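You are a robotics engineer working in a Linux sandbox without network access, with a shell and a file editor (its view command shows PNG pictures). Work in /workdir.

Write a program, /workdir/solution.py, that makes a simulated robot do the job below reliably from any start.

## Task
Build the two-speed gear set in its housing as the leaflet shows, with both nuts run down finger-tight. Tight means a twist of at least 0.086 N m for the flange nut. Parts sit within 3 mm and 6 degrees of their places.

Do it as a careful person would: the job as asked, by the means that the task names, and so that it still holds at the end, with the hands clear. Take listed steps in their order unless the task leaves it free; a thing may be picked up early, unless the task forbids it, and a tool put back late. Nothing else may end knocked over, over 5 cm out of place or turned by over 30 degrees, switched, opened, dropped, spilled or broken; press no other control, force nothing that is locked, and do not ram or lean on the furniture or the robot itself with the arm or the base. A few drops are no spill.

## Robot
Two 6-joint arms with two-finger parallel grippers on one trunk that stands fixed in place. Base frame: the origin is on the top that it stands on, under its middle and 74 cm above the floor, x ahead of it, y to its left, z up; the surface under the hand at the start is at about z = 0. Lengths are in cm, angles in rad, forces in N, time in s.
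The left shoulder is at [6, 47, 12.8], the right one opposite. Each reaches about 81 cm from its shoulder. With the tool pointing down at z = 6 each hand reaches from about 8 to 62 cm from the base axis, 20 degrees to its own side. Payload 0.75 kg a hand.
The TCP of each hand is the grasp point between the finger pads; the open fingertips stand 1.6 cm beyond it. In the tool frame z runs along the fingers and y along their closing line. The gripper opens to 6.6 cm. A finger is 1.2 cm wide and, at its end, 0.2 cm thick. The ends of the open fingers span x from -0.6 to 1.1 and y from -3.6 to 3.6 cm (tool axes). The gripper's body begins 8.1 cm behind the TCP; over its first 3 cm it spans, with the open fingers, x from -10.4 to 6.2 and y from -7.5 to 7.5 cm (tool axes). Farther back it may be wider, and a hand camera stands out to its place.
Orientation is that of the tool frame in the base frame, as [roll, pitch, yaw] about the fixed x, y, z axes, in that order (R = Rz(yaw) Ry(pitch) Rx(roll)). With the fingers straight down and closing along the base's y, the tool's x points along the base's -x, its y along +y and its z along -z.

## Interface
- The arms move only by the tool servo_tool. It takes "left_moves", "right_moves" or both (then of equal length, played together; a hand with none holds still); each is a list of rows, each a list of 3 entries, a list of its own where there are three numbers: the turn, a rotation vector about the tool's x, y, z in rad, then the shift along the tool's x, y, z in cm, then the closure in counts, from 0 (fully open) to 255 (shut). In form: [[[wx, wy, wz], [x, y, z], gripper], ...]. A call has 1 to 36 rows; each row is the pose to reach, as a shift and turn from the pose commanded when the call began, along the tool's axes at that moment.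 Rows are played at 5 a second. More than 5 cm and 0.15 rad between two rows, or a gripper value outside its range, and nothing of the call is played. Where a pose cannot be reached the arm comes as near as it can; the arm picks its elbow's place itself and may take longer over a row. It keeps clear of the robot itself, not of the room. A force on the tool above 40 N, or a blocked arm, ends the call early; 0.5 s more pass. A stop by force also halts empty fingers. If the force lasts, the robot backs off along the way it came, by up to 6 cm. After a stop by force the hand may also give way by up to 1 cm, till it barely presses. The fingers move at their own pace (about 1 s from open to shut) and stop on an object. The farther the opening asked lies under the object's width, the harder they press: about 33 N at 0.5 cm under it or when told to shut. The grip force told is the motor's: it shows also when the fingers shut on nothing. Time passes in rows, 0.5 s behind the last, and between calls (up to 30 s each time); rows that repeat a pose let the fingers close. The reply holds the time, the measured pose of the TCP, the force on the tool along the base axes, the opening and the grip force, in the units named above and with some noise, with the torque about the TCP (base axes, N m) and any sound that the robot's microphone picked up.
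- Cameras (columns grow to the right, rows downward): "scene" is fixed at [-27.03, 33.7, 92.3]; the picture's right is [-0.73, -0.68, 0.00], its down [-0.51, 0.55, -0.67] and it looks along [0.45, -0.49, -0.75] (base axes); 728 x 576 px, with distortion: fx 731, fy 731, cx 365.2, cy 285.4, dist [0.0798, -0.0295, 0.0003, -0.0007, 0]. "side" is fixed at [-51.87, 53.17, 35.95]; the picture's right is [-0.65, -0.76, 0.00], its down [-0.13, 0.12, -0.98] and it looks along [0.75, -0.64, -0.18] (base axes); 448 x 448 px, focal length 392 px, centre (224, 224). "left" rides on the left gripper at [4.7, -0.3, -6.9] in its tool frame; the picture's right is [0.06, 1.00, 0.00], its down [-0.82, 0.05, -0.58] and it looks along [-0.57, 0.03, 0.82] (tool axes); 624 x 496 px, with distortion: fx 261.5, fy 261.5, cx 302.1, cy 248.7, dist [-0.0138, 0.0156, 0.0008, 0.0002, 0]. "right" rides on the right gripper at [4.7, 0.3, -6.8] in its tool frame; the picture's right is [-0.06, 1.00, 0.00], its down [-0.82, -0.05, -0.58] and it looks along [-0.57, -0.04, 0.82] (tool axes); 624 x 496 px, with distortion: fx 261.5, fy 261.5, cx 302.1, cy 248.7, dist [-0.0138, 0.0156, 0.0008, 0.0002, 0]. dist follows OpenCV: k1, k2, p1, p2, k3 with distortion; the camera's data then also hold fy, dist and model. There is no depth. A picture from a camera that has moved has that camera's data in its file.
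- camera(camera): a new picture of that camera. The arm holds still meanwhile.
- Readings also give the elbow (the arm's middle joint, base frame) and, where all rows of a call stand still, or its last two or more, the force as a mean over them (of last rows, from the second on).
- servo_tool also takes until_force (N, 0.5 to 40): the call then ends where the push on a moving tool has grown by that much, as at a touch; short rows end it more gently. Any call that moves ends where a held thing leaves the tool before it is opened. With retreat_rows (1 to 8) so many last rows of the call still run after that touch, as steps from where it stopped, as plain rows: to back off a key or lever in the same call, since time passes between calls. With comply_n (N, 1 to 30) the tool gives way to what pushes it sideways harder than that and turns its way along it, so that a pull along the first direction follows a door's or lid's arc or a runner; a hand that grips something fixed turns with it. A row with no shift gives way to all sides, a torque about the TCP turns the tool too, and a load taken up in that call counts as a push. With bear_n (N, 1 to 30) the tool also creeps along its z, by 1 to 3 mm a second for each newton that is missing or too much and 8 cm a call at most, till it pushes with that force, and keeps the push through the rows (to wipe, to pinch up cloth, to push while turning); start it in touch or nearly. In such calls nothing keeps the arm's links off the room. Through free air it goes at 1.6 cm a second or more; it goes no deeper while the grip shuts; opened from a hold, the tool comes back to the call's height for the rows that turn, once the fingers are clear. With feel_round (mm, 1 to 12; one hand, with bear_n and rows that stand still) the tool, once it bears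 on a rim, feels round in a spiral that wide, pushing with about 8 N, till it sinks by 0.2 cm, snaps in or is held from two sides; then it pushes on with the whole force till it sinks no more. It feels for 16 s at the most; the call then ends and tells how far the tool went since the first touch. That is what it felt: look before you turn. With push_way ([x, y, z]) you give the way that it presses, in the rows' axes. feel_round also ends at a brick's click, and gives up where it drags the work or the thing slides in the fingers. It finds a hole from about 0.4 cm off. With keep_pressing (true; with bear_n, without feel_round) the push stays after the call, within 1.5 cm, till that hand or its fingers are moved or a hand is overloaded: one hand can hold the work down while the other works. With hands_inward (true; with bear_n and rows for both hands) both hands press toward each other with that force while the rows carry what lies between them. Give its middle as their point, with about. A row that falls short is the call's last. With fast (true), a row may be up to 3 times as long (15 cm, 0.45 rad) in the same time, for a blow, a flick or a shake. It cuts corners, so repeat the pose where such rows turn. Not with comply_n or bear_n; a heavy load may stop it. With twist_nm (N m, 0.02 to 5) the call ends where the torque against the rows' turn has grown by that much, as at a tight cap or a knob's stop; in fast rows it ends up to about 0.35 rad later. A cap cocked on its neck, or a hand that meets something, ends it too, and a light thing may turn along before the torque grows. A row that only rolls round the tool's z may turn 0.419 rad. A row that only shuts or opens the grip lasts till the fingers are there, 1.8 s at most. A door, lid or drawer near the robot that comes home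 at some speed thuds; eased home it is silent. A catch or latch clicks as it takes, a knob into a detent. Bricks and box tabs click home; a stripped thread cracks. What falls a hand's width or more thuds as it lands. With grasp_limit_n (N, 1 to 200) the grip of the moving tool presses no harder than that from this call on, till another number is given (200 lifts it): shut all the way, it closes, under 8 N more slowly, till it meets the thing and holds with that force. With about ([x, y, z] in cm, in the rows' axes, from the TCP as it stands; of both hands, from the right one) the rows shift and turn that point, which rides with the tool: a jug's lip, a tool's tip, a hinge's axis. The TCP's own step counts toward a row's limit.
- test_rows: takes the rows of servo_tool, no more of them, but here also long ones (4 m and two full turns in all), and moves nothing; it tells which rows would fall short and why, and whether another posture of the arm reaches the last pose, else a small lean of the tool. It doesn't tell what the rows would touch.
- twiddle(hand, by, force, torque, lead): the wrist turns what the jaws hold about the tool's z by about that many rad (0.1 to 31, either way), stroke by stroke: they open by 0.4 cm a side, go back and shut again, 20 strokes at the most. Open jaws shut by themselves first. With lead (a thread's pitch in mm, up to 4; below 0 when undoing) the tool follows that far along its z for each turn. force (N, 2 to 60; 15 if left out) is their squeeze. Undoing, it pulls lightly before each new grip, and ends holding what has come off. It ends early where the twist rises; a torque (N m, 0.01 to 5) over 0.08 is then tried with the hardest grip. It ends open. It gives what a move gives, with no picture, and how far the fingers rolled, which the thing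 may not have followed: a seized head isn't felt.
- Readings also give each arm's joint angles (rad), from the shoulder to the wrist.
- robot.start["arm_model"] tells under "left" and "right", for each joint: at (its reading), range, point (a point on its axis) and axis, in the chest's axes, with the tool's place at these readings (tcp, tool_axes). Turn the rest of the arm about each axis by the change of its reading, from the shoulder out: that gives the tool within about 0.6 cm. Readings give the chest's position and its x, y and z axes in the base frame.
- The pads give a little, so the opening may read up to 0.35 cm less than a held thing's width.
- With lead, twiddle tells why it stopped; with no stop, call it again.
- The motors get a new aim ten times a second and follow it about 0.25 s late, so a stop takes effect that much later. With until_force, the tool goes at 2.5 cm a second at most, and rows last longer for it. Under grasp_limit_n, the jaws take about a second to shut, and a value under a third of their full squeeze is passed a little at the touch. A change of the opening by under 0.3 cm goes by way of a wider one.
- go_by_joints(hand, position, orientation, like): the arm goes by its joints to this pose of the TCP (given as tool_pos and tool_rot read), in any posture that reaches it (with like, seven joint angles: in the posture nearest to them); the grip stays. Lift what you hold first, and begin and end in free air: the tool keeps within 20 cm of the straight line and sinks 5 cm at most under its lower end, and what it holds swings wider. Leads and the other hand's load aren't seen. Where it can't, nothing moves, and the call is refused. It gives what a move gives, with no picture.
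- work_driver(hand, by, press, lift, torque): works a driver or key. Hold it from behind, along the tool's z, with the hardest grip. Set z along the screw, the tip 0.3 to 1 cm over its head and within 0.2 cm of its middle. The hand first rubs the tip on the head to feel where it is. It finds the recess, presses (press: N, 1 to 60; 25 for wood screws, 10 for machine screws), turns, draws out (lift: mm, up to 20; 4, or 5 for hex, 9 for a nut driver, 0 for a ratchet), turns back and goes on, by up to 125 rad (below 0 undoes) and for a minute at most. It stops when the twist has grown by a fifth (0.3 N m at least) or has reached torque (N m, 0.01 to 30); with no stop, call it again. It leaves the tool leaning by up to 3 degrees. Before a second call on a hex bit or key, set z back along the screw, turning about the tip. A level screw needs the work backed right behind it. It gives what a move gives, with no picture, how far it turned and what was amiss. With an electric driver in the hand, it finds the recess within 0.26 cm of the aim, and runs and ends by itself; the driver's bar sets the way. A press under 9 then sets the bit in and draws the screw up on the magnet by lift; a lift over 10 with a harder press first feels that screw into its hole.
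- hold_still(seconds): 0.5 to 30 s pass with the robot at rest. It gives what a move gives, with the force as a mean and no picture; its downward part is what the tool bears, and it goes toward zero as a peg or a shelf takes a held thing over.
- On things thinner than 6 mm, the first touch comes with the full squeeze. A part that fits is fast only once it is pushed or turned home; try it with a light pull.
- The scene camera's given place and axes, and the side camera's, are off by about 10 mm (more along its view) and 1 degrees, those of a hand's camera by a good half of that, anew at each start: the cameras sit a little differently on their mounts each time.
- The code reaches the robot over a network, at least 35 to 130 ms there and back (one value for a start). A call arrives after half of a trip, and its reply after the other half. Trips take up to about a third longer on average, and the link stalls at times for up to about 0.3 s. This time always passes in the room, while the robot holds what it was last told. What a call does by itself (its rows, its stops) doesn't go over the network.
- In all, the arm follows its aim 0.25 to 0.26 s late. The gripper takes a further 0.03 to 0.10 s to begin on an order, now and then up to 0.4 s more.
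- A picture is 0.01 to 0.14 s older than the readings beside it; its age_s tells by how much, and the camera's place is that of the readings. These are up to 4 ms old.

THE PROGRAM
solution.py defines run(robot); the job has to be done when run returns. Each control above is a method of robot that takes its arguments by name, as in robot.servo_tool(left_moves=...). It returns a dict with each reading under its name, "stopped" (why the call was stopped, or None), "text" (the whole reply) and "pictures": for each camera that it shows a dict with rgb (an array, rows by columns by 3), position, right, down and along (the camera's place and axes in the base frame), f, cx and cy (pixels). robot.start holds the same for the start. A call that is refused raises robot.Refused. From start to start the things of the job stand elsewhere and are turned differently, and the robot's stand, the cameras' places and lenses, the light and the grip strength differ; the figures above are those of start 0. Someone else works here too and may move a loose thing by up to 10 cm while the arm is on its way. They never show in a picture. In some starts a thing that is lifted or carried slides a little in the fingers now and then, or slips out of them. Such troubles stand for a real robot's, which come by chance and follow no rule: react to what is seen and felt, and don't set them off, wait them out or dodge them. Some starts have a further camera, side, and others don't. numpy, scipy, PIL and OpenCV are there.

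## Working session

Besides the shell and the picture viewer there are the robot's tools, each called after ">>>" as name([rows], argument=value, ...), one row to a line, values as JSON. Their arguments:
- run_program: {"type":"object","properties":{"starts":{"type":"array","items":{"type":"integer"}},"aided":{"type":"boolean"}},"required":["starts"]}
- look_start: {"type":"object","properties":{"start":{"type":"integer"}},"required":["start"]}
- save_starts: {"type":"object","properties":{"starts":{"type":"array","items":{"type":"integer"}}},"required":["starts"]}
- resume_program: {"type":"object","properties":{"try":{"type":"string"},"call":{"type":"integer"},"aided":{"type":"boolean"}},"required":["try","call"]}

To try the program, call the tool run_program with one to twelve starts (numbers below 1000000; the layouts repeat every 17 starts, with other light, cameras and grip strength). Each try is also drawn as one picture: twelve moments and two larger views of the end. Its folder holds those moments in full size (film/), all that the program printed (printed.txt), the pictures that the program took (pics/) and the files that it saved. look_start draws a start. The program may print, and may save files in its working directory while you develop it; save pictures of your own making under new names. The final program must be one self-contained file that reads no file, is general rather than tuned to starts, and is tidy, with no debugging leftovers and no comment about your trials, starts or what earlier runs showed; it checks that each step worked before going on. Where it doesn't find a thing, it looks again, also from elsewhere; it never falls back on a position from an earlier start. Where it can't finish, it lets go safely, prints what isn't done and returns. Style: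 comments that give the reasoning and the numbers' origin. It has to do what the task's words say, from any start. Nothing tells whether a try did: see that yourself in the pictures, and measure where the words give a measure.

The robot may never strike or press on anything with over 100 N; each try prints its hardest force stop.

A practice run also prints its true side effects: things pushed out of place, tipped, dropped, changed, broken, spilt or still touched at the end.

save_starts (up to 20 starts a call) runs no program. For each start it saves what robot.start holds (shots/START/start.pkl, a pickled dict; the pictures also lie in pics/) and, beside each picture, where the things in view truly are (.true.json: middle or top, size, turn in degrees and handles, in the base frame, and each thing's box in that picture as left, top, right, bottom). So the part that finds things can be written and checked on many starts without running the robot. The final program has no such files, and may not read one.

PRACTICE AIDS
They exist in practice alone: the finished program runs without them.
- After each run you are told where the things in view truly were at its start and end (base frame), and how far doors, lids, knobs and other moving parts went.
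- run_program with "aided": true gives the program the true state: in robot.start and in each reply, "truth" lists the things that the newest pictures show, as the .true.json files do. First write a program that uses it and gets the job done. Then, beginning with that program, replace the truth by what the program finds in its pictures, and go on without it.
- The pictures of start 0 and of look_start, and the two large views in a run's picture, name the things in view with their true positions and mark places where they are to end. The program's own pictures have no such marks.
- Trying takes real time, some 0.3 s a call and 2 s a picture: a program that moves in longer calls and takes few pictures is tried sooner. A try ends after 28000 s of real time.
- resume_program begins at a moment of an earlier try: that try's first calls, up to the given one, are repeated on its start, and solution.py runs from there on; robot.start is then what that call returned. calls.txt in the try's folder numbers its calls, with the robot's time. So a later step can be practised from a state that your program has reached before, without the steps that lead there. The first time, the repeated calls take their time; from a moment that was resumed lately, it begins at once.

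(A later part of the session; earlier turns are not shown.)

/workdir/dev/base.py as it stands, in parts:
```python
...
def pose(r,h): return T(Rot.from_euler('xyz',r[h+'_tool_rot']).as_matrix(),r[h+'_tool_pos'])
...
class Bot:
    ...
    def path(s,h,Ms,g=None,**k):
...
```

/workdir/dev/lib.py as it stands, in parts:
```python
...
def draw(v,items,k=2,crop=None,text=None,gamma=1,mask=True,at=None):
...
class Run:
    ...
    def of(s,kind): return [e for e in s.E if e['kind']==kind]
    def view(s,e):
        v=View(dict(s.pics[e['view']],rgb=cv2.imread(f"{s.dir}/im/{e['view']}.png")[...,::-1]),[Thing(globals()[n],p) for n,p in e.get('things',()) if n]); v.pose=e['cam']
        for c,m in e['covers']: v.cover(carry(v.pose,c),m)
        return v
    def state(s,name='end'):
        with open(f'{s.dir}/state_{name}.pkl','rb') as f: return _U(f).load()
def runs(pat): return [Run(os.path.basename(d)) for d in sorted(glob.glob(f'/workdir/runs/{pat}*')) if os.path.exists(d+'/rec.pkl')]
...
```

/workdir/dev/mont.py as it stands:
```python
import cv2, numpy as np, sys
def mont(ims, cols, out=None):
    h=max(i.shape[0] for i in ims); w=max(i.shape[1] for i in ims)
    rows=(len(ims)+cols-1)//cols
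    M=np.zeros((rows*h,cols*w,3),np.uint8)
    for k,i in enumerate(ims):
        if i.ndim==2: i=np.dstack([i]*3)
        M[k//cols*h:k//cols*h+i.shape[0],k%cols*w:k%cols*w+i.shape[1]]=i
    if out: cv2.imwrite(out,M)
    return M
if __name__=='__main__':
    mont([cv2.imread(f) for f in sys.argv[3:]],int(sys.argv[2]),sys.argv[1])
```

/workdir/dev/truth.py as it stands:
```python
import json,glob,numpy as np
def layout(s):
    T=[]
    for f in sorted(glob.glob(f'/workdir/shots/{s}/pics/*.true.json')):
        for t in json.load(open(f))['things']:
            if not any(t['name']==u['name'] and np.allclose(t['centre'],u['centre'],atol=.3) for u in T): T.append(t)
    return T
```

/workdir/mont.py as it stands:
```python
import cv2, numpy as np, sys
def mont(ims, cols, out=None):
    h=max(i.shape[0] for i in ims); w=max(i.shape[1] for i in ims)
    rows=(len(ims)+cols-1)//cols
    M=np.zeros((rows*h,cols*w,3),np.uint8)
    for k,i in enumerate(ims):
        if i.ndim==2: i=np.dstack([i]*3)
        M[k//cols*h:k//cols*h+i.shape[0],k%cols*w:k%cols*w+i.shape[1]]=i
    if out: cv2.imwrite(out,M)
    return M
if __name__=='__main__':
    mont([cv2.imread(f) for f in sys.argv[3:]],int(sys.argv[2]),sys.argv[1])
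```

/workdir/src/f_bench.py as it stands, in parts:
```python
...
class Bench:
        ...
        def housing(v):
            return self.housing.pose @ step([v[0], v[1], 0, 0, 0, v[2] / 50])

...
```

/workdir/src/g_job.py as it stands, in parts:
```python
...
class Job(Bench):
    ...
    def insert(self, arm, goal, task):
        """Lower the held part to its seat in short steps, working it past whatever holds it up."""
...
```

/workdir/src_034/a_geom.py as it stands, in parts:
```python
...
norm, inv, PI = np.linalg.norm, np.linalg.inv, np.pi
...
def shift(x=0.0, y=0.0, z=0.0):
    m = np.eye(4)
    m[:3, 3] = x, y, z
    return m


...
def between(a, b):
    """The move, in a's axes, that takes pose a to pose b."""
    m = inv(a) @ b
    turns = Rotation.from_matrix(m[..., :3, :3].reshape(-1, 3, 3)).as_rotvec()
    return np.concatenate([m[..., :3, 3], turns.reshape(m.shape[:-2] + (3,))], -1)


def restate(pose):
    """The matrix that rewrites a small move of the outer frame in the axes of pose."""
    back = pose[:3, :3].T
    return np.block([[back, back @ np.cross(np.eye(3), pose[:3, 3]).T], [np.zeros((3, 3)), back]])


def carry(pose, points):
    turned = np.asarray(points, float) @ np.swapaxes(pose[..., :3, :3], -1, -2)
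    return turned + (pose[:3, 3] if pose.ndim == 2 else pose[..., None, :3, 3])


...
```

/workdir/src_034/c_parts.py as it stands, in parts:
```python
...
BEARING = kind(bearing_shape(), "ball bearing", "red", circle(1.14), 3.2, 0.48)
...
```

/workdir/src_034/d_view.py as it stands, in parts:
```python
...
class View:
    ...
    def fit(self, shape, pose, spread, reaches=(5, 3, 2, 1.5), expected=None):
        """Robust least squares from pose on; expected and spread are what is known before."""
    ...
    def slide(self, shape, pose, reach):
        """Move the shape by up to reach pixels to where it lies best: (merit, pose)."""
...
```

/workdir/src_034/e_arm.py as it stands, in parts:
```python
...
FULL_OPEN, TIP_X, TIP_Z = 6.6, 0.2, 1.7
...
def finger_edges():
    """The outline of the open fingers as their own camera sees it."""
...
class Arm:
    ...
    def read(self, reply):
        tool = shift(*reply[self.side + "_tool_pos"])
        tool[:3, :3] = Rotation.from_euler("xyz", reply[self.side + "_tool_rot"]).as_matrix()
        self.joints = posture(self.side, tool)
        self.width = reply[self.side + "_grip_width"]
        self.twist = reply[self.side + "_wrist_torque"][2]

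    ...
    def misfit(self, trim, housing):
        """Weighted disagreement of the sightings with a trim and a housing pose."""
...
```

View /workdir/runs/036_start106/film.png

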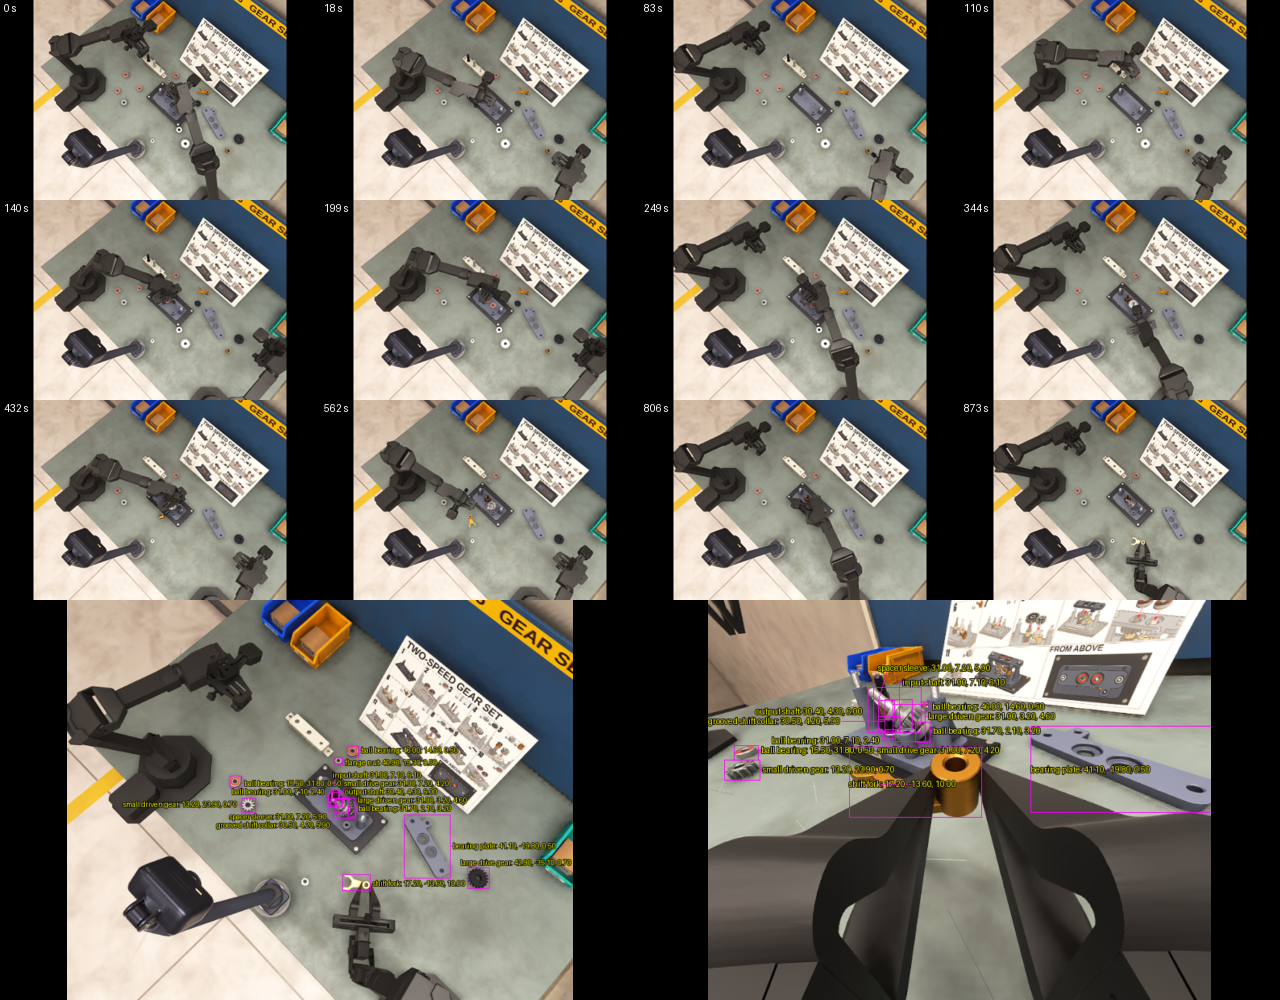

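```bash
cd /workdir && W=200 ./lg 036_start104 | awk -F'[][ ]' '$2>=89 && $2<=121' | cut -c1-170; W=200 ./lg 036_start109 | awk -F'[][ ]' '$2>=41 && $2<=60' | grep -v found | cut -c1-170; cat > t.py <<'E'
import sys; sys.path.insert(0,'/workdir/dev')
exec(open('/workdir/dev/lib.py').read())
for R in runs('036'):
    j=R.state(0)
    for a in j.arms: print(R.name,a.side,a.fingers is not None,len(a.sightings),(a.trim[:6]*1e3).round(),(a.trim[12:]*[10,10,10,1e3,1e3,1e3]).round(1), (between(a.fingers[0]@shift(z=TIP_Z),inv(a.mount)@shift(z=TIP_Z))*[10,10,10,1e3,1e3,1e3]).round(1) if a.fingers else '')
E
python t.py | sed 's/  */ /g'
```

```text
[89 171s] sight 0.887 248 [-0.1 -3.5 -0.3 8.6 2.4 -2.3]
[89 171s] seated 0.946 129 [0.4 0.3 -0.2 12.8 13.8 -2618.5] ERR [0.1 2.8 -0.2] tilt0 yaw0
[89 171s] TRUTH ['ball bearing [26.0, -7.9] z[1.9, 2.9] tilt0 yaw49.0']
[89 171s] STATE 1
[89 171s] STEP ball bearing left 1.712 pitch 0.3 place -60.172
[89 171s] fly left [26.9 12.3 7.4] room 1.561 z 13.679 2
[91 177s] examine [(0.9, 131, ([ 0.6 , -0.86, 0.07, -0.01, -0. , 0. ]))]
[93 180s] examine [(0.93, 126, ([ 0.04, -0.07, -0.04, -0. , -0. , -0. ]))]
[93 180s] grasp off [-0.3 -0.2 3.4 2.4 -3.9 -4.6]
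[94 181s] grasp off [-0.2 -0.1 3.5 2.7 -3.6 -4.2]
[95 182s] grasp off [-0.4 -0.1 3.4 -2.3 2.7 2.3]
[96 183s] grasp off [-0.3 0.0 3.5 0.8 2.6 -0.5]
[99 186s] gripped 3.08 [0.6 1.2 -3.3 11.5 7.6 9.0]
[100 188s] bring 2.203 [-0.8 -1.4 -4.5 -1.6 6.3 -2.8] 3.08
[100 188s] fly left [25.8 -11.4 6.6] room 1.499 z 14.678 2
[102 192s] sight 0.882 186 [4.4 -2.0 -1.1 7.3 7.9 2.8]
[102 192s] held 0.957 115 [2.3 1.7 0.2 -4.5 -11.9 0.1] 3.08 ERR [-0.7 3.2 0.0] tilt0 yaw0
[103 194s] bring 2.7 [0.3 2.0 -3.5 5.2 6.2 -0.4] 3.08
[104 194s] sight 0.824 159 [3.5 -1.8 -0.6 6.8 7.4 2.2]
[104 194s] held 0.957 115 [0.2 -0.0 -0.1 2.0 -3.9 0.0] 3.08 ERR [-0.4 3.5 -0.6] tilt1 yaw0
[105 196s] bring 1.85 [2.0 -0.6 4.6 -1.7 -8.0 -2.8] 3.08
[106 201s] wiggle 1.806 [3.3 -2.0 5.3 -12.3 -10.1 1.0] 3.08
[107 201s] sight 0.833 168 [3.6 -1.3 -0.9 7.1 6.4 3.1]
[107 201s] held 0.957 115 [-0.0 0.0 0.0 -0.4 -4.8 0.1] 3.08 ERR [0.2 3.3 -0.5] tilt1 yaw0
[108 203s] bring 2.648 [1.0 -0.6 -2.8 -4.2 -2.7 -2.2] 3.08
[109 204s] bring 1.798 [2.7 -2.0 5.7 -11.4 -12.1 -3.6] 3.08
[110 210s] wiggle 1.863 [2.5 -1.4 5.0 -6.8 -11.5 -0.1] 3.08
[111 210s] sight 0.845 168 [3.7 -1.4 -0.6 7.0 6.6 2.7]
[111 210s] held 0.957 115 [0.0 -0.0 -0.0 -0.4 -2.6 0.0] 3.08 ERR [-0.5 3.9 -0.6] tilt1 yaw0
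[112 212s] bring 2.64 [0.5 0.3 -3.0 2.4 -0.2 2.3] 3.08
[113 213s] bring 1.79 [2.6 -1.2 5.3 -9.7 -14.6 -0.3] 3.08
[114 213s] sight 0.843 166 [3.6 -1.5 -0.7 6.8 5.8 2.6]
[114 213s] held 0.957 115 [-0.0 0.0 0.0 0.0 -0.6 0.0] 3.08 ERR [-0.2 3.2 -0.6] tilt1 yaw0
[118 219s] pressed [-7.3 0.3 -16.5 4.5 -22.1 -4.6]
[121 222s] sight 0.854 205 [2.9 -1.8 -0.5 5.1 6.9 1.4]
[121 222s] seated 0.924 119 [1.1 0.4 2.4 -19.7 -138.2 1045.5] ERR [-0.1 3.5 0.3] tilt8 yaw0
[121 222s] TRUTH ['ball bearing [26.0, -12.1] z[1.8, 3.4] tilt8 yaw-174.0']
[121 222s] TROUBLE the ball bearing is not on its seat ['ball bearing [26.0, -12.1] z[1.8, 3.4] tilt8 yaw-174.0', 'ball bearing [10.0, 9.4] z[0.0, 1.0] tilt0 yaw-179.0', 
[121 222s] STEP ball bearing right 1.003 pitch 0.0 place 59.828
[121 222s] fly left [28.0 43.2 18.0] room 1.779 z 13.616 2
[41 90s] STATE 0
[41 90s] STEP ball bearing left 0.642 pitch 0.0 place 75.589
[41 90s] fly left [27.5 14.9 6.8] room 3.354 z 16.732 2
[43 94s] examine [(0.88, 137, ([-0.09, -0.61, 0.08, -0. , 0. , -0. ]))]
[45 96s] examine [(0.85, 132, ([ 0.06, -0.05, -0.05, -0. , -0. , 0. ]))]
[45 96s] grasp off [-0.7 -0.3 5.5 -0.5 -1.7 -0.1]
[46 97s] grasp off [-0.6 0.0 5.6 1.3 -1.3 -0.6]
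[47 98s] grasp off [-0.5 -0.0 5.6 -0.7 -1.4 -0.7]
[48 99s] grasp off [-0.4 0.5 5.6 -0.9 0.9 4.3]
[51 102s] gripped 3.1 [-2.3 -2.2 -5.6 2.8 7.2 -8.0]
[52 104s] bring 2.097 [-0.1 -0.1 -6.3 3.6 2.7 -1.1] 3.1
[52 104s] fly left [26.3 -2.3 6.6] room 1.516 z 14.742 2
[54 108s] sight 0.851 202 [2.5 2.3 -0.4 -6.5 12.3 -0.8]
[54 108s] held 0.89 118 [-0.7 -2.6 -0.1 -0.6 -7.6 -0.0] 3.1 ERR [2.5 4.2 0.3] tilt0 yaw0
[55 111s] bring 2.7 [-0.1 0.3 -3.4 1.1 -0.7 -6.7] 3.1
[56 111s] sight 0.64 172 [1.4 1.8 0.1 -4.6 4.3 -1.7]
[56 111s] held 0.898 118 [0.2 -0.1 -0.3 -3.2 -9.0 0.0] 3.1 ERR [2.6 4.6 -0.8] tilt0 yaw0
[57 112s] bring 1.85 [-1.7 0.1 5.0 -5.1 11.5 -0.4] 3.1
[58 118s] wiggle 1.855 [-2.2 -1.3 4.2 -3.2 18.3 0.9] 3.1
[59 118s] sight 0.867 181 [1.4 2.0 -0.3 -4.2 7.2 0.0]
[59 118s] held 0.907 118 [-0.2 0.1 0.3 5.0 7.2 -0.0] 3.1 ERR [2.3 4.5 -0.4] tilt1 yaw0
[60 120s] bring 2.675 [-1.3 -1.0 -3.3 -4.9 7.8 3.1] 3.1
036_start102 left True 5 [ 30. -5. -2. -63. -3. -16.] [ 2.8 -3.2 -2.8 -1.1 0.3 3.2] [-0.1 0.2 -0.1 -0.1 1.2 1.1]
036_start102 right True 5 [-10. -14. 7. 24. -34. -62.] [ -3.4 -1.9 -12.2 10.3 5.4 1.2] [ 0. -0.1 -0. 7.8 -4.6 0.3]
036_start103 left True 5 [-24. 12. -9. 55. 2. 16.] [-0.7 1. 1.5 -0.4 5.6 -8.5] [ 0.1 0.1 0.1 1.2 -2.8 -1.4]
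036_start103 right True 5 [-10. 0. -1. 17. 10. -4.] [ 0.2 2.1 0.5 9.1 -0.8 7.1] [-0. -0.1 0.2 3. -1.7 0.9]
036_start104 left True 5 [-18. -21. -11. 49. 17. 16.] [ 1.2 0.1 -3.2 -1.7 1.9 14.2] [-0.4 0.6 0.9 4.5 8.5 2. ]
036_start104 right True 5 [-11. 2. -4. 30. 4. 30.] [-0.1 -3.2 -6.2 8.2 -4.5 -1.9] [ 0.1 -0.1 0. 2.6 -3.5 -0.4]
036_start105 left True 5 [ 4. 8. -14. -3. 29. -26.] [-3.4 -7.2 -4.6 -5.3 0.9 -2.2] [-0.1 0.1 0.2 -2.9 2. -0.3]
036_start105 right True 5 [ 27. 13. -11. -72. 16. 74.] [10. -2.5 -3.7 6.1 -7.1 8.1] [ 0.1 -0.1 0.2 -0.4 -2.3 1.1]
036_start106 left True 5 [ 18. -4. -3. -36. 8. 68.] [ 2.1 1.3 -0.1 -2.2 -3.9 -6.6] [ 0. 0.1 -0.1 -3.7 3.2 -0.9]
036_start106 right True 5 [ 11. -7. 5. -16. -26. -36.] [-2.5 -0.9 -0. 3. -0.9 11.9] [-0. -0.1 0.2 3. -1.1 1.6]
036_start107 left True 5 [ -5. -1. -6. 11. -24. 68.] [ 2. 3.5 -3.4 -3.9 12.3 3. ] [-0. 0.2 -0.1 0.6 -3.4 -0.9]
036_start107 right True 5 [-21. -7. 8. 37. -17. 63.] [ 1.4 -1.9 3.7 -13.2 4.7 1.1] [-0. -0.1 0.3 2.5 -0.9 -0.8]
036_start108 left True 5 [ 25. -16. 14. -41. 23. 7.] [ 2.7 -0.2 -3.3 1.6 5.4 -6.4] [-0. -0.1 -0.1 -6.9 1.4 -1.6]
036_start108 right True 5 [-17. -8. -1. 60. 2. 14.] [ 0.5 -1.5 -14.6 -0.5 -5.9 4.8] [-0.1 0. -0.1 2.4 -0.7 1.4]
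036_start109 left True 5 [-21. -27. -19. 68. 24. -5.] [ -3.6 -2.2 -6.3 -15.3 15.7 -22.3] [-0.5 -0.4 1.1 0.9 10.2 -6.6]
036_start109 right True 5 [ 18. 18. -16. -23. -22. -17.] [ 0.9 -1.9 2. -3.3 4.7 4.8] [ 0. 0. 0.2 4.9 -3.7 0.6]
036_start110 left True 5 [ 7. -2. -1. -23. -12. 68.] [-1.3 -0.4 3.4 -3.7 3.6 -2.4] [ 0.1 0.1 0.1 -1.8 -1.5 -1.2]
036_start110 right True 5 [ 14. 8. -13. -51. 2. -77.] [ 2. 4.3 5.8 3.5 -1. -7.9] [-0. -0. 0.1 0.7 -3.7 -0.1]
036_start111 left True 5 [ 28. 0. 4. -18. 31. -73.] [ 1.1 1.2 1.6 -7. -2.7 5. ] [-0. 0.1 0.3 -3.5 0.8 1.5]
036_start111 right True 5 [ 29. 2. -5. -34. -53. -10.] [ 0.7 -2.8 -10.3 -10.2 -18.5 -3.2] [ 0.1 -0.1 0.1 -0.5 -1.2 1.3]
036_start112 left True 5 [ 8. -13. 7. -20. -9. 2.] [ -4.2 -1.7 -3.2 -4.7 -2.7 -11.6] [-0. 0. -0.2 -4.2 -0. -1.3]
036_start112 right True 5 [-27. -19. 11. 66. -1. -34.] [-2.4 5.7 5.1 4.3 -1.8 3.6] [-0. -0.1 0. 4.4 -1.8 0.6]
036_start113 left True 5 [ 9. -4. 7. 3. 60. -23.] [ 2.1 -1.3 15.1 -0.7 8.2 3. ] [ 0. -0. 0.1 -2.7 -2.3 -0.1]
036_start113 right True 5 [16. -9. 1. -6. -6. 27.] [-7.7 -0.3 15.5 -1.2 3.6 7.7] [-0.1 -0. 0.1 4.7 -1.5 0.1]
```

```bash
cd /workdir && cat > t.py <<'E'
import sys; sys.path.insert(0,'/workdir/dev')
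exec(open('/workdir/dev/lib.py').read())
for n in '036_start104','036_start109','036_start103':
  R=Run(n)
  for k in 0,17:
    j=R.state(k); a=j.arms[0]
    print(R.name,k,j.housing.pose[:2,3],len(a.sightings),(a.trim[:6]*1e3).round(),(a.trim[6:12]*1e3).round(1),(a.trim[12:]*[10,10,10,1e3,1e3,1e3]).round(1),(between(a.fingers[0]@shift(z=TIP_Z),inv(a.mount)@shift(z=TIP_Z))*[10,10,10,1e3,1e3,1e3]).round(1))
    m=a.misfit(a.trim,j.housing.pose); print('  prior',m[:18].round(1),'fing',m[18:24].round(1),'sight',norm(m[24:].reshape(-1,6),axis=1).round(1))
  print('  fingers only',(between(a.told_mount,inv(a.fingers[0]))*[10,10,10,1e3,1e3,1e3]).round(1))
  print([ (e['call'],round(e['fit'][1],2),e['fit'][2]) for e in R.of('fit') if 'find_fingers' in e['stack'] and 'left' in e['view']])
E
python t.py | sed 's/  */ /g'; for s in 104 109; do ./lg 036_start$s | grep "STEP\|gripped" | cut -c1-80 | paste - - | grep left | awk '{$1=$2=$3="";print}' | cut -c1-150; done
```

```text
036_start104 0 [25.984 -9.642] 5 [-18. -21. -11. 49. 17. 16.] [ 0. 1.3 0.6 19.6 15.7 0. ] [ 1.2 0.1 -3.2 -1.7 1.9 14.2] [-0.4 0.6 0.9 4.5 8.5 2. ]
 prior [-0.5 -0.5 -0.3 1.2 0.4 0.4 0. 0.7 0.3 2. 1.6 0. 0.2 0. -0.6 -0.2 0.2 1.4] fing [-1.7 2.7 1.7 0.1 0.4 0.5] sight [4.1 5.3 4.7 2.7 5.6]
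036_start104 17 [25.984 -9.642] 12 [-17. -19. -8. 48. 12. 17.] [ 0. 0.9 0.8 22.1 28.6 0. ] [ 0.8 0.1 -4. -1. 0.9 13.5] [-0.8 1.1 1.5 3.2 7.9 2. ]
 prior [-0.4 -0.5 -0.2 1.2 0.3 0.4 0. 0.5 0.4 2.2 2.9 0. 0.2 0. -0.8 -0.1 0.1 1.4] fing [-3.5 5.1 2.9 0.1 0.4 0.5] sight [2.5 5.2 4.7 2.5 4.7 4.7 4.2 2. 2.1 5. 1.6 1.6]
 fingers only [ 2.2 0.8 -2.1 7. -2.5 13.6]
[(9, np.float64(0.87), 100), (9, np.float64(0.89), 100), (9, np.float64(0.89), 100), (9, np.float64(0.89), 100), (9, np.float64(0.89), 100)]
036_start109 0 [26.238 -4.609] 5 [-21. -27. -19. 68. 24. -5.] [ 0. 1.6 0.6 19.6 14.1 -0.1] [ -3.6 -2.2 -6.3 -15.3 15.7 -22.3] [-0.5 -0.4 1.1 0.9 10.2 -6.6]
 prior [-0.5 -0.7 -0.5 1.7 0.6 -0.1 0. 0.8 0.3 2. 1.4 -0. -0.7 -0.4 -1.3 -1.5 1.6 -2.2] fing [-1.9 -1.9 2.1 0.4 0.5 -1.5] sight [3.5 4.9 4. 3. 7.1]
036_start109 17 [26.238 -4.609] 14 [-18. -22. -18. 68. 21. -5.] [ 0. 1.2 0.5 24.9 22. -0. ] [ -2.9 -2. -6.9 -13.4 15.3 -21.3] [-0.9 -1. 1.7 1. 8.3 -7.6]
 prior [-0.5 -0.5 -0.5 1.7 0.5 -0.1 0. 0.6 0.2 2.5 2.2 -0. -0.6 -0.4 -1.4 -1.3 1.5 -2.1] fing [-3.5 -4.5 3.3 0.4 0.4 -1.7] sight [3.5 5.7 4.5 1. 5.9 4.4 2.5 2.6 2.4 2.3 1.6 1.4 1.5 4.6]
 fingers only [ -4.3 -1.5 -5. -5.1 19.5 -27.8]
[(9, np.float64(0.87), 100), (9, np.float64(0.87), 100), (9, np.float64(0.47), 100), (9, np.float64(0.87), 100), (9, np.float64(0.37), 100)]
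036_start103 0 [25.925 5.03 ] 5 [-24. 12. -9. 55. 2. 16.] [ 0. -0.2 0.6 -1.4 -2.4 0. ] [-0.7 1. 1.5 -0.4 5.6 -8.5] [ 0.1 0.1 0.1 1.2 -2.8 -1.4]
 prior [-0.6 0.3 -0.2 1.4 0.1 0.4 0. -0.1 0.3 -0.1 -0.2 0. -0.1 0.2 0.3 -0. 0.6 -0.9] fing [ 0.6 0.5 0.2 0.1 -0.1 -0.4] sight [1.6 1.5 1.4 1.2 2.3]
036_start103 17 [25.925 5.03 ] 16 [-23. 11. -11. 55. 2. 16.] [ 0. 0. 1. -0.3 -2.6 -0. ] [-0.6 1. 1.5 -1.3 4.5 -9.3] [ 0.2 0.1 0.2 -0. -1.9 -1.4]
 prior [-0.6 0.3 -0.3 1.4 0.1 0.4 0. 0. 0.5 -0. -0.3 -0. -0.1 0.2 0.3 -0.1 0.5 -0.9] fing [ 0.9 0.8 0.5 0. -0.1 -0.4] sight [2.2 1.6 0.6 1.2 2.7 1.8 1.5 0.9 0.4 0.6 0.9 0.6 0.4 0.7 0.5 1.4]
 fingers only [ -0.5 0.6 1.5 -3.2 5.2 -10.5]
[(9, np.float64(0.93), 100), (9, np.float64(0.93), 100), (9, np.float64(0.93), 100), (9, np.float64(0.93), 100), (9, np.float64(0.93), 100)]
   ball bearing left 1.17 pitch 0.15 place 74.828 [63 125s] gripped 3.08 [1.9 0.8 -4.2 3.9 -3.2 6.1]
   ball bearing left 1.712 pitch 0.3 place -60.172 [99 186s] gripped 3.08 [0.6 1.2 -3.3 11.5 7.6 9.0]
   input shaft left 0.963 pitch 0.15 place -75.172 [149 263s] STEP input shaft left 1.002 pitch 0.15 place -75.172
   1.41 [0.1 -0.7 0.4 -0.7 -0.9 0.8] [164 283s] STEP output shaft left 1.882 pitch 0.3 place -75.172
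   1.29 [0.2 -0.4 1.6 -1.1 1.1 1.8] [172 296s] STEP output shaft left 1.866 pitch 0.3 place -75.172
   5.32 [2.1 2.4 -0.2 11.6 -4.9 -3.8] [344 550s] STEP small driven gear left 2.386 pitch 0.3 place 81.902
   small driven gear left 2.344 pitch 0.3 place 81.902 [357 567s] gripped 3.69 [1.9 4.4 -5.0 13.8 4.2 -0.5]
   4.6 [-0.8 0.2 -0.0 -0.3 -0.2 -0.2] [391 626s] STEP ball bearing left 1.171 pitch 0.15 place -75.172
   3.08 [-0.1 -0.9 -0.5 0.8 -0.5 -1.0] [451 723s] STEP ball bearing left 2.072 pitch 0.3 place -75.172
   ball bearing left 0.642 pitch 0.0 place 75.589 [51 102s] gripped 3.1 [-2.3 -2.2 -5.6 2.8 7.2 -8.0]
   ball bearing left 0.843 pitch 0.15 place -89.411 [104 183s] gripped 3.06 [-2.8 -1.4 -5.0 5.0 12.1 -6.2]
   input shaft left 0.328 pitch 0.0 place -89.411 [133 233s] STEP input shaft left 0.317 pitch 0.0 place -89.411
   1.4 [0.9 -0.1 1.1 -4.0 -5.3 3.6] [149 254s] STEP output shaft left 0.747 pitch 0.15 place -89.411
   1.26 [0.4 0.4 0.5 2.6 2.9 7.6] [165 276s] STEP small drive gear left 0.788 pitch 0.0 place -89.218
   shift rail left 1.264 pitch 0.3 place -44.411 [284 447s] gripped 0.68 [-0.9 -1.4 0.6 -3.8 -2.5 -0.4]
   ball bearing left 0.445 pitch 0.0 place -74.411 [373 581s] gripped 3.06 [-0.2 -0.5 -5.2 0.8 1.6 -1.2]
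   ball bearing left 0.938 pitch 0.15 place -74.411 [406 630s] gripped 3.06 [-3.7 -0.2 -5.0 6.9 10.8 -5.7]
   flange nut left 0.806 pitch 0.0 place -59.411 [443 688s] gripped 1.98 [-1.3 -1.1 -5.7 2.4 3.7 -1.6]
```

```bash
cd /workdir && cat > t.py <<'E'
import sys; sys.path.insert(0,'/workdir/dev')
exec(open('/workdir/dev/lib.py').read())
ims=[]
for n,c in ('036_start109',45),('036_start104',93),('036_start103',45):
    R=Run(n); e=[e for e in R.of('fit') if 'find_fingers' in e['stack'] and 'left' in e['view']][1]
    v=R.view(e); print(v.focal,v.centre,v.lens)
    ims.append(draw(v,[(finger_edges(),e['fit'][0])],1,text=n,gamma=.6))
for n,c in ('036_start109',54),('036_start104',102),('036_start103',50):
    R=Run(n); e=[e for e in R.of('fit') if e['shape']=='BEARING' and 'watch' in e['stack'] and 'left' in e['view'] and e['call']>=c][0]
    v=R.view(dict(e,covers=e['covers'][:6])); ims.append(draw(v,[(BEARING,e['fit'][0])],2,(624,496),text=n+' '+e['view'],gamma=.6))
mont(ims,3,'/workdir/v/a.png')
R=Run('036_start109')
for e in R.of('call'):
    if 43<=e['call']<=53 and e['name']!='camera': r=e['reply']; print(e['call'],r['left_tool_pos'],r['left_tool_rot'],r['left_force'],r['left_grip_width'])
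E
python t.py
```

```text
[261.5 261.5] [302.1 248.7] [-0.014  0.016  0.001  0.     0.   ]
[261.5 261.5] [302.1 248.7] [-0.014  0.016  0.001  0.     0.   ]
[261.5 261.5] [302.1 248.7] [-0.014  0.016  0.001  0.     0.   ]
44 [26.15, 14.85, 1.66] [-3.098, -0.032, 2.674] [1.0, 1.6, 13.3] 4.75
46 [26.15, 14.85, 1.66] [-3.098, -0.032, 2.674] [-2.3, 5.1, 17.8] 4.75
47 [26.16, 14.85, 1.66] [-3.096, -0.032, 2.674] [-4.2, 4.4, 19.8] 4.75
48 [26.14, 14.8, 1.66] [-3.096, -0.03, 2.679] [-2.8, 3.3, 22.2] 4.86
49 [26.15, 14.81, 1.67] [-3.094, -0.026, 2.679] [-3.0, 2.2, 22.4] 4.82
50 [26.14, 14.81, 1.68] [-3.093, -0.026, 2.679] [-2.8, 3.0, 9.6] 4.82
51 [26.41, 15.06, 1.66] [-3.098, -0.023, 2.683] [-0.4, 3.5, 9.1] 3.1
52 [26.4, 14.98, 3.21] [-3.098, -0.028, 2.679] [0.7, 0.4, -4.2] 3.1
53 [25.99, -2.35, 4.99] [3.084, -0.028, -1.782] [1.6, -0.6, 3.1] 3.1
```

View /workdir/v/a.png

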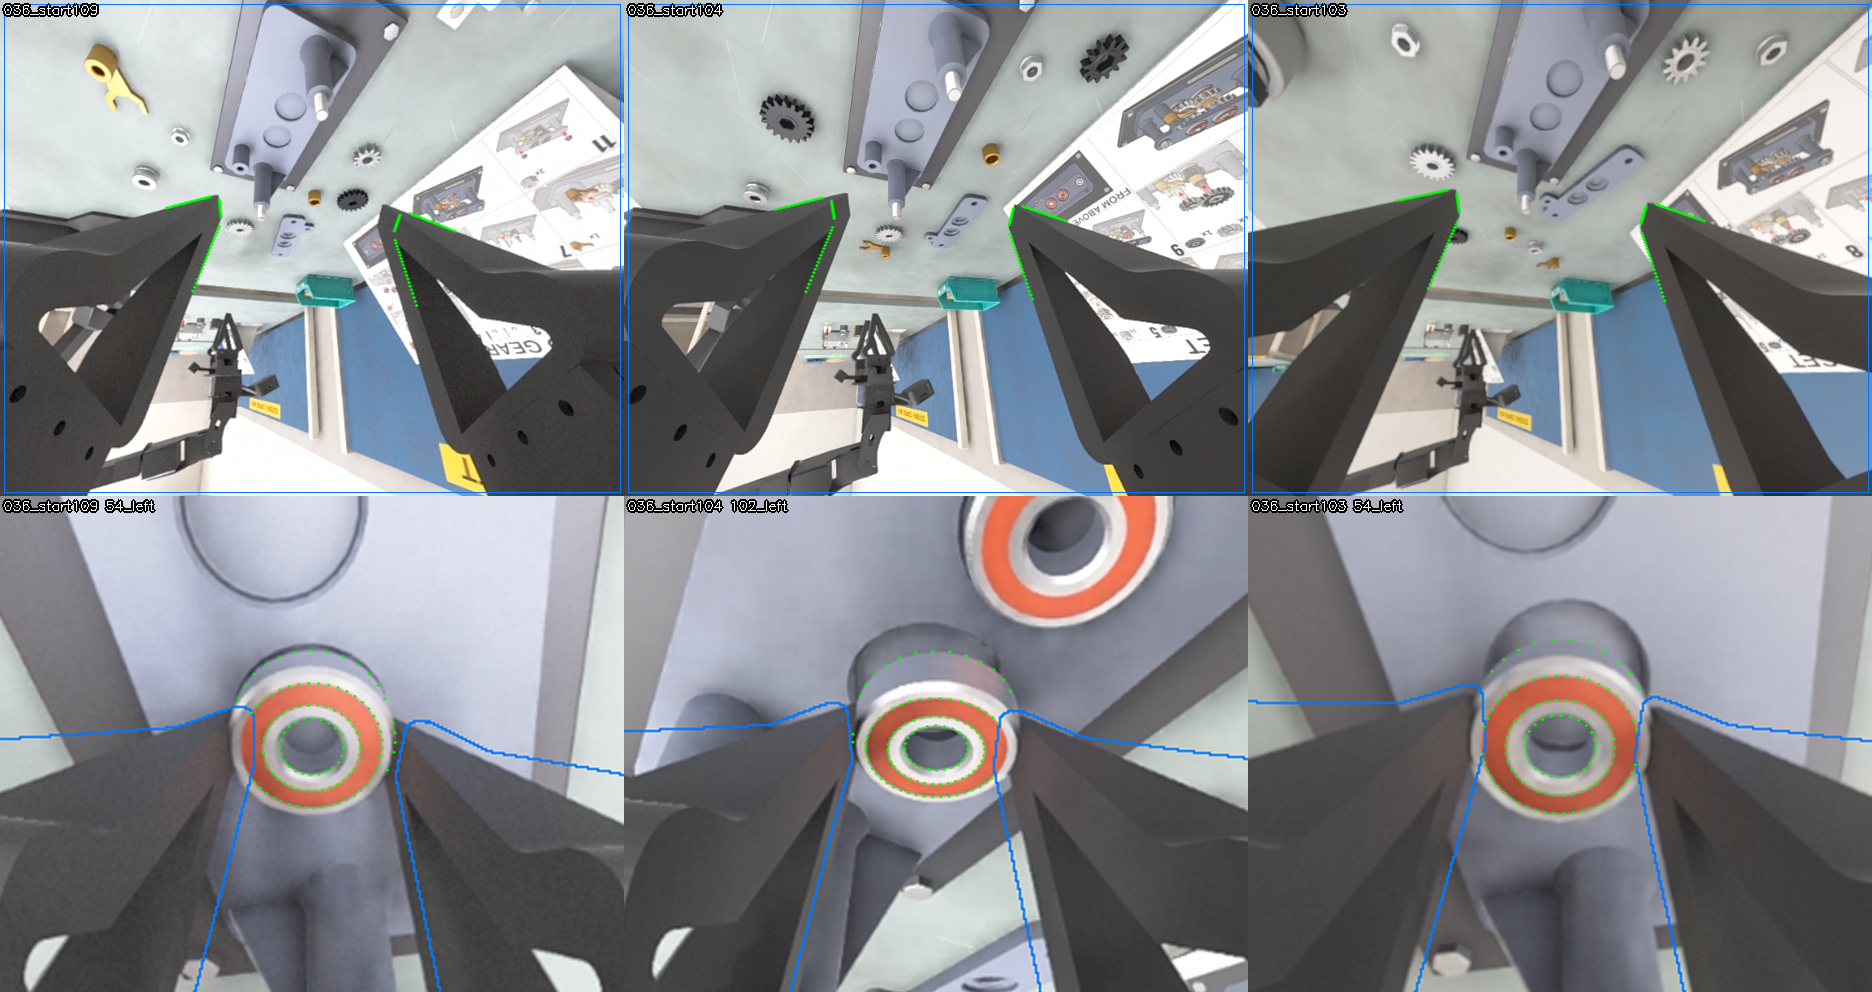

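```bash
cd /workdir && cat > t.py <<'E'
import sys; sys.path.insert(0,'/workdir/dev')
exec(open('/workdir/dev/lib.py').read())
FE=finger_edges(); Z_=[]
for R in runs('03[0126]'):
  j=R.state(0)
  for a in j.arms:
    out=[]
    for e in [e for e in R.of('look') if e['side']==a.side][:3]:
        v=R.view(dict(e,covers=[])); tool=v.pose@inv(a.told_mount)
        to=restate(inv(a.told_mount)); sp=to@np.diag(np.square([.5,.5,1,.01,.01,.01]))@to.T
        S=[v.slide(FE,v.pose@shift(z=z)@inv(a.told_mount),60) for z in np.arange(-2.4,2.5,.1)]
        m,p=max(S,key=lambda s:s[0])
        f=v.fit(FE,p,sp,(4,3,2,1.5),tool)
        out.append(np.r_[m,f.share,carry(inv(v.pose)@f.pose,[0,0,TIP_Z])-carry(inv(a.mount),[0,0,TIP_Z])])
    out=np.array(out); z=between(a.told_mount,inv(f.pose)@v.pose); Z_.append(z)
    print(R.name,a.side[0],out[:,0].round(2),out[:,1].round(2),(out[:,2:]*10).round(1).tolist(),round(z[2],2))
print(np.std(Z_,0),np.mean(Z_,0))
E
time python t.py | sed 's/  */ /g'
```

```text
030_start59 l [0.74 0.84 0.83] [0.96 0.99 1. ] [[0.0, 0.1, 0.1], [-0.0, 0.1, 0.1], [-0.0, 0.1, 0.2]] -0.8
030_start59 r [0.83 0.84 0.88] [0.98 0.98 1. ] [[0.0, -0.1, 0.0], [0.0, -0.0, -0.0], [0.0, -0.0, -0.0]] -0.9
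030_start60 l [0.72 0.72 0.77] [0.98 0.99 0.99] [[-0.1, 0.1, -0.2], [-0.2, 0.1, -0.1], [-0.2, 0.1, -0.1]] -0.19
030_start60 r [0.8 0.84 0.75] [0.97 1. 0.98] [[0.1, 0.1, -0.0], [0.1, 0.1, -0.0], [0.1, 0.1, 0.0]] -0.49
030_start61 l [0.69 0.71 0.82] [0.93 0.96 1. ] [[-0.0, -0.3, 0.0], [-0.0, -0.3, 0.0], [-0.0, -0.3, 0.0]] -0.69
030_start61 r [0.71 0.72 0.71] [0.99 1. 0.93] [[-0.1, -0.1, 0.1], [-0.1, -0.1, 0.1], [-0.1, -0.1, 0.1]] 0.11
030_start62 l [0.63 0.72 0.73] [0.93 0.96 0.93] [[-0.1, -0.1, -0.0], [-0.1, -0.1, -0.1], [-0.1, -0.1, 0.0]] -0.07
030_start62 r [0.62 0.69 0.7 ] [0.96 0.99 0.99] [[0.0, 0.1, -0.1], [0.0, 0.1, -0.0], [0.0, 0.1, -0.0]] 1.11
031_start63 l [0.76 0.8 0.85] [0.95 1. 0.98] [[-0.1, -0.1, -0.0], [-0.1, -0.2, 0.0], [-0.1, -0.2, 0.0]] -0.56
031_start63 r [0.58 0.67 0.56] [0.96 0.99 0.93] [[0.0, -0.1, 0.2], [0.1, -0.1, 0.2], [0.1, -0.1, 0.2]] -0.48
031_start64 l [0.78 0.8 0.83] [0.99 0.98 0.97] [[0.0, -0.1, 0.1], [0.0, -0.1, 0.1], [0.0, -0.1, 0.1]] 0.17
031_start64 r [0.75 0.81 0.76] [0.96 1. 1. ] [[-0.1, -0.0, -0.1], [-0.1, -0.1, -0.0], [-0.1, -0.1, -0.0]] -0.02
031_start65 l [0.79 0.81 0.86] [0.96 1. 1. ] [[-0.0, 0.0, -0.1], [-0.0, 0.0, -0.1], [-0.0, 0.0, -0.1]] 0.61
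031_start65 r [0.62 0.66 0.71] [0.98 0.95 0.98] [[-0.1, 0.2, -0.2], [-0.1, 0.1, -0.2], [-0.1, 0.2, -0.2]] 1.06
031_start66 l [0.69 0.75 0.83] [0.92 1. 1. ] [[0.1, 0.2, -0.0], [0.1, 0.2, -0.0], [0.1, 0.2, -0.1]] -0.17
031_start66 r [0.77 0.86 0.83] [0.96 1. 1. ] [[-0.0, 0.1, -0.1], [-0.0, 0.1, -0.1], [-0.0, 0.0, -0.1]] -1.31
032_start67 l [0.7 0.71 0.74] [0.96 1. 0.98] [[0.0, -0.2, 0.0], [0.0, -0.2, 0.0], [0.0, -0.2, 0.1]] -0.01
032_start67 r [0.78 0.87 0.84] [0.98 1. 1. ] [[0.0, 0.0, -0.0], [0.1, -0.0, 0.0], [0.0, -0.0, 0.0]] 0.18
032_start68 l [0.65 0.67 0.77] [0.95 0.95 0.96] [[0.1, 0.0, 0.0], [0.1, 0.0, 0.0], [0.1, 0.0, 0.1]] 0.41
032_start68 r [0.77 0.77 0.73] [0.99 0.98 0.97] [[0.0, -0.1, -0.2], [0.1, -0.1, -0.2], [0.0, -0.1, -0.2]] 0.72
032_start72 l [0.62 0.61 0.72] [0.92 0.95 1. ] [[0.1, -0.0, -0.1], [0.1, -0.1, -0.1], [0.1, -0.1, -0.1]] 0.7
032_start72 r [0.76 0.85 0.76] [0.98 1. 0.95] [[-0.1, 0.1, -0.1], [-0.1, 0.1, -0.1], [-0.1, 0.0, -0.0]] -0.16
032_start74 l [0.79 0.77 0.78] [0.97 0.98 0.98] [[0.0, -0.1, 0.0], [-0.0, -0.2, 0.1], [-0.0, -0.1, 0.1]] -0.46
032_start74 r [0.72 0.76 0.74] [0.98 0.99 0.98] [[-0.1, 0.1, -0.2], [-0.1, 0.1, -0.2], [-0.1, 0.0, -0.2]] 1.27
032_start76 l [0.67 0.74 0.71] [0.9 0.99 0.95] [[-0.1, -0.1, -0.1], [-0.2, -0.1, -0.1], [-0.1, -0.1, -0.1]] -0.46
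032_start76 r [0.65 0.61 0.62] [0.99 0.96 1. ] [[0.1, -0.0, 0.0], [0.1, -0.0, 0.0], [0.1, -0.0, 0.0]] 0.11
032_start80 l [0.83 0.81 0.84] [0.98 0.98 0.98] [[-0.1, -0.1, 0.2], [-0.1, -0.1, 0.2], [-0.2, -0.1, 0.2]] -0.61
032_start80 r [0.71 0.79 0.72] [1. 1. 0.99] [[0.1, -0.1, -0.0], [0.1, -0.1, -0.0], [0.1, -0.1, 0.0]] 0.25
036_start102 l [0.75 0.78 0.77] [0.98 0.99 0.94] [[-0.2, -0.1, 0.0], [-0.2, -0.2, 0.1], [-0.2, -0.2, 0.1]] -0.3
036_start102 r [0.75 0.77 0.82] [0.97 0.98 1. ] [[0.1, 0.0, 0.1], [0.1, 0.0, 0.1], [0.1, 0.0, 0.0]] -1.23
036_start103 l [0.66 0.74 0.81] [0.93 1. 0.98] [[-0.1, 0.2, -0.0], [-0.1, 0.2, -0.0], [-0.1, 0.2, -0.1]] 0.16
036_start103 r [0.74 0.74 0.8 ] [0.98 0.98 1. ] [[0.1, 0.1, -0.2], [0.1, 0.1, -0.1], [0.1, 0.1, -0.1]] 0.06
036_start104 l [0.76 0.74 0.78] [1. 0.95 0.96] [[2.6, -2.5, 8.5], [2.6, -2.5, 8.4], [2.6, -2.5, 8.6]] -1.16
036_start104 r [0.79 0.77 0.82] [1. 0.95 1. ] [[0.1, 0.1, 0.0], [0.2, 0.1, 0.0], [0.1, 0.0, 0.0]] -0.62
036_start105 l [0.62 0.72 0.72] [0.9 0.99 0.97] [[-0.1, 0.0, -0.2], [-0.1, 0.1, -0.1], [-0.1, 0.0, -0.2]] -0.44
036_start105 r [0.73 0.76 0.71] [0.96 0.98 0.96] [[0.1, 0.2, -0.1], [0.2, 0.2, -0.0], [0.1, 0.1, -0.1]] -0.36
036_start106 l [0.72 0.78 0.83] [0.98 1. 1. ] [[-0.1, -0.0, 0.1], [-0.1, -0.1, 0.0], [-0.1, -0.1, 0.1]] -0.01
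036_start106 r [0.74 0.84 0.74] [0.98 1. 0.93] [[0.1, 0.1, -0.1], [0.1, 0.1, -0.2], [0.1, 0.1, -0.2]] 0.01
036_start107 l [0.79 0.83 0.83] [0.98 1. 1. ] [[-0.2, -0.1, 0.1], [-0.2, -0.1, 0.1], [-0.1, -0.1, 0.1]] -0.35
036_start107 r [0.79 0.84 0.77] [0.99 1. 0.96] [[0.1, 0.1, -0.3], [0.1, 0.1, -0.2], [0.1, 0.1, -0.2]] 0.4
036_start108 l [0.78 0.79 0.8 ] [0.97 1. 1. ] [[0.1, -0.0, 0.1], [0.1, -0.0, 0.1], [0.0, -0.1, 0.1]] -0.35
036_start108 r [0.84 0.83 0.86] [0.99 0.99 1. ] [[-0.0, -0.1, 0.0], [-0.0, -0.2, 0.1], [-0.0, -0.2, 0.1]] -1.47
036_start109 l [0.84 0.76 0.87] [0.99 0.85 1. ] [[-3.0, -3.2, 9.9], [-3.0, -3.3, 10.0], [-3.0, -3.3, 10.0]] -1.63
036_start109 r [0.82 0.75 0.77] [0.98 0.93 0.96] [[-0.0, 0.1, -0.2], [-0.0, 0.1, -0.2], [-0.0, 0.1, -0.2]] 0.22
036_start110 l [0.74 0.85 0.86] [0.88 0.99 0.98] [[-0.1, 0.1, -0.0], [-0.2, 0.1, -0.0], [-0.2, 0.1, 0.0]] 0.33
036_start110 r [0.74 0.8 0.78] [0.97 0.99 1. ] [[0.0, 0.0, -0.1], [0.1, -0.0, -0.1], [0.0, -0.0, -0.1]] 0.58
036_start111 l [0.76 0.72 0.82] [0.96 0.96 0.97] [[-0.1, 0.1, -0.3], [-0.1, 0.1, -0.2], [-0.1, 0.1, -0.2]] 0.18
036_start111 r [0.84 0.87 0.81] [0.99 1. 0.98] [[0.1, 0.1, -0.0], [0.2, 0.1, 0.0], [0.1, 0.1, 0.0]] -1.04
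036_start112 l [0.77 0.8 0.83] [0.96 0.98 0.97] [[-0.0, -0.2, 0.2], [-0.1, -0.2, 0.2], [-0.0, -0.2, 0.2]] -0.34
036_start112 r [0.76 0.78 0.77] [1. 1. 1.] [[0.1, -0.0, -0.0], [0.1, -0.0, -0.0], [0.1, -0.0, -0.0]] 0.51
036_start113 l [0.77 0.8 0.81] [0.9 0.97 0.97] [[0.1, 0.2, -0.1], [0.0, 0.1, -0.1], [0.0, 0.1, -0.1]] 1.52
036_start113 r [0.58 0.61 0.59] [0.97 0.94 0.99] [[-0.0, 0.0, -0.1], [0.0, 0.0, -0.1], [0.0, 0.0, -0.2]] 1.57
[0.348 0.371 0.711 0.005 0.007 0.006] [ 0.048 0.042 -0.085 -0.003 0.001 0. ]
real	5m43.239s
user	5m6.060s
sys	1m2.728s
```

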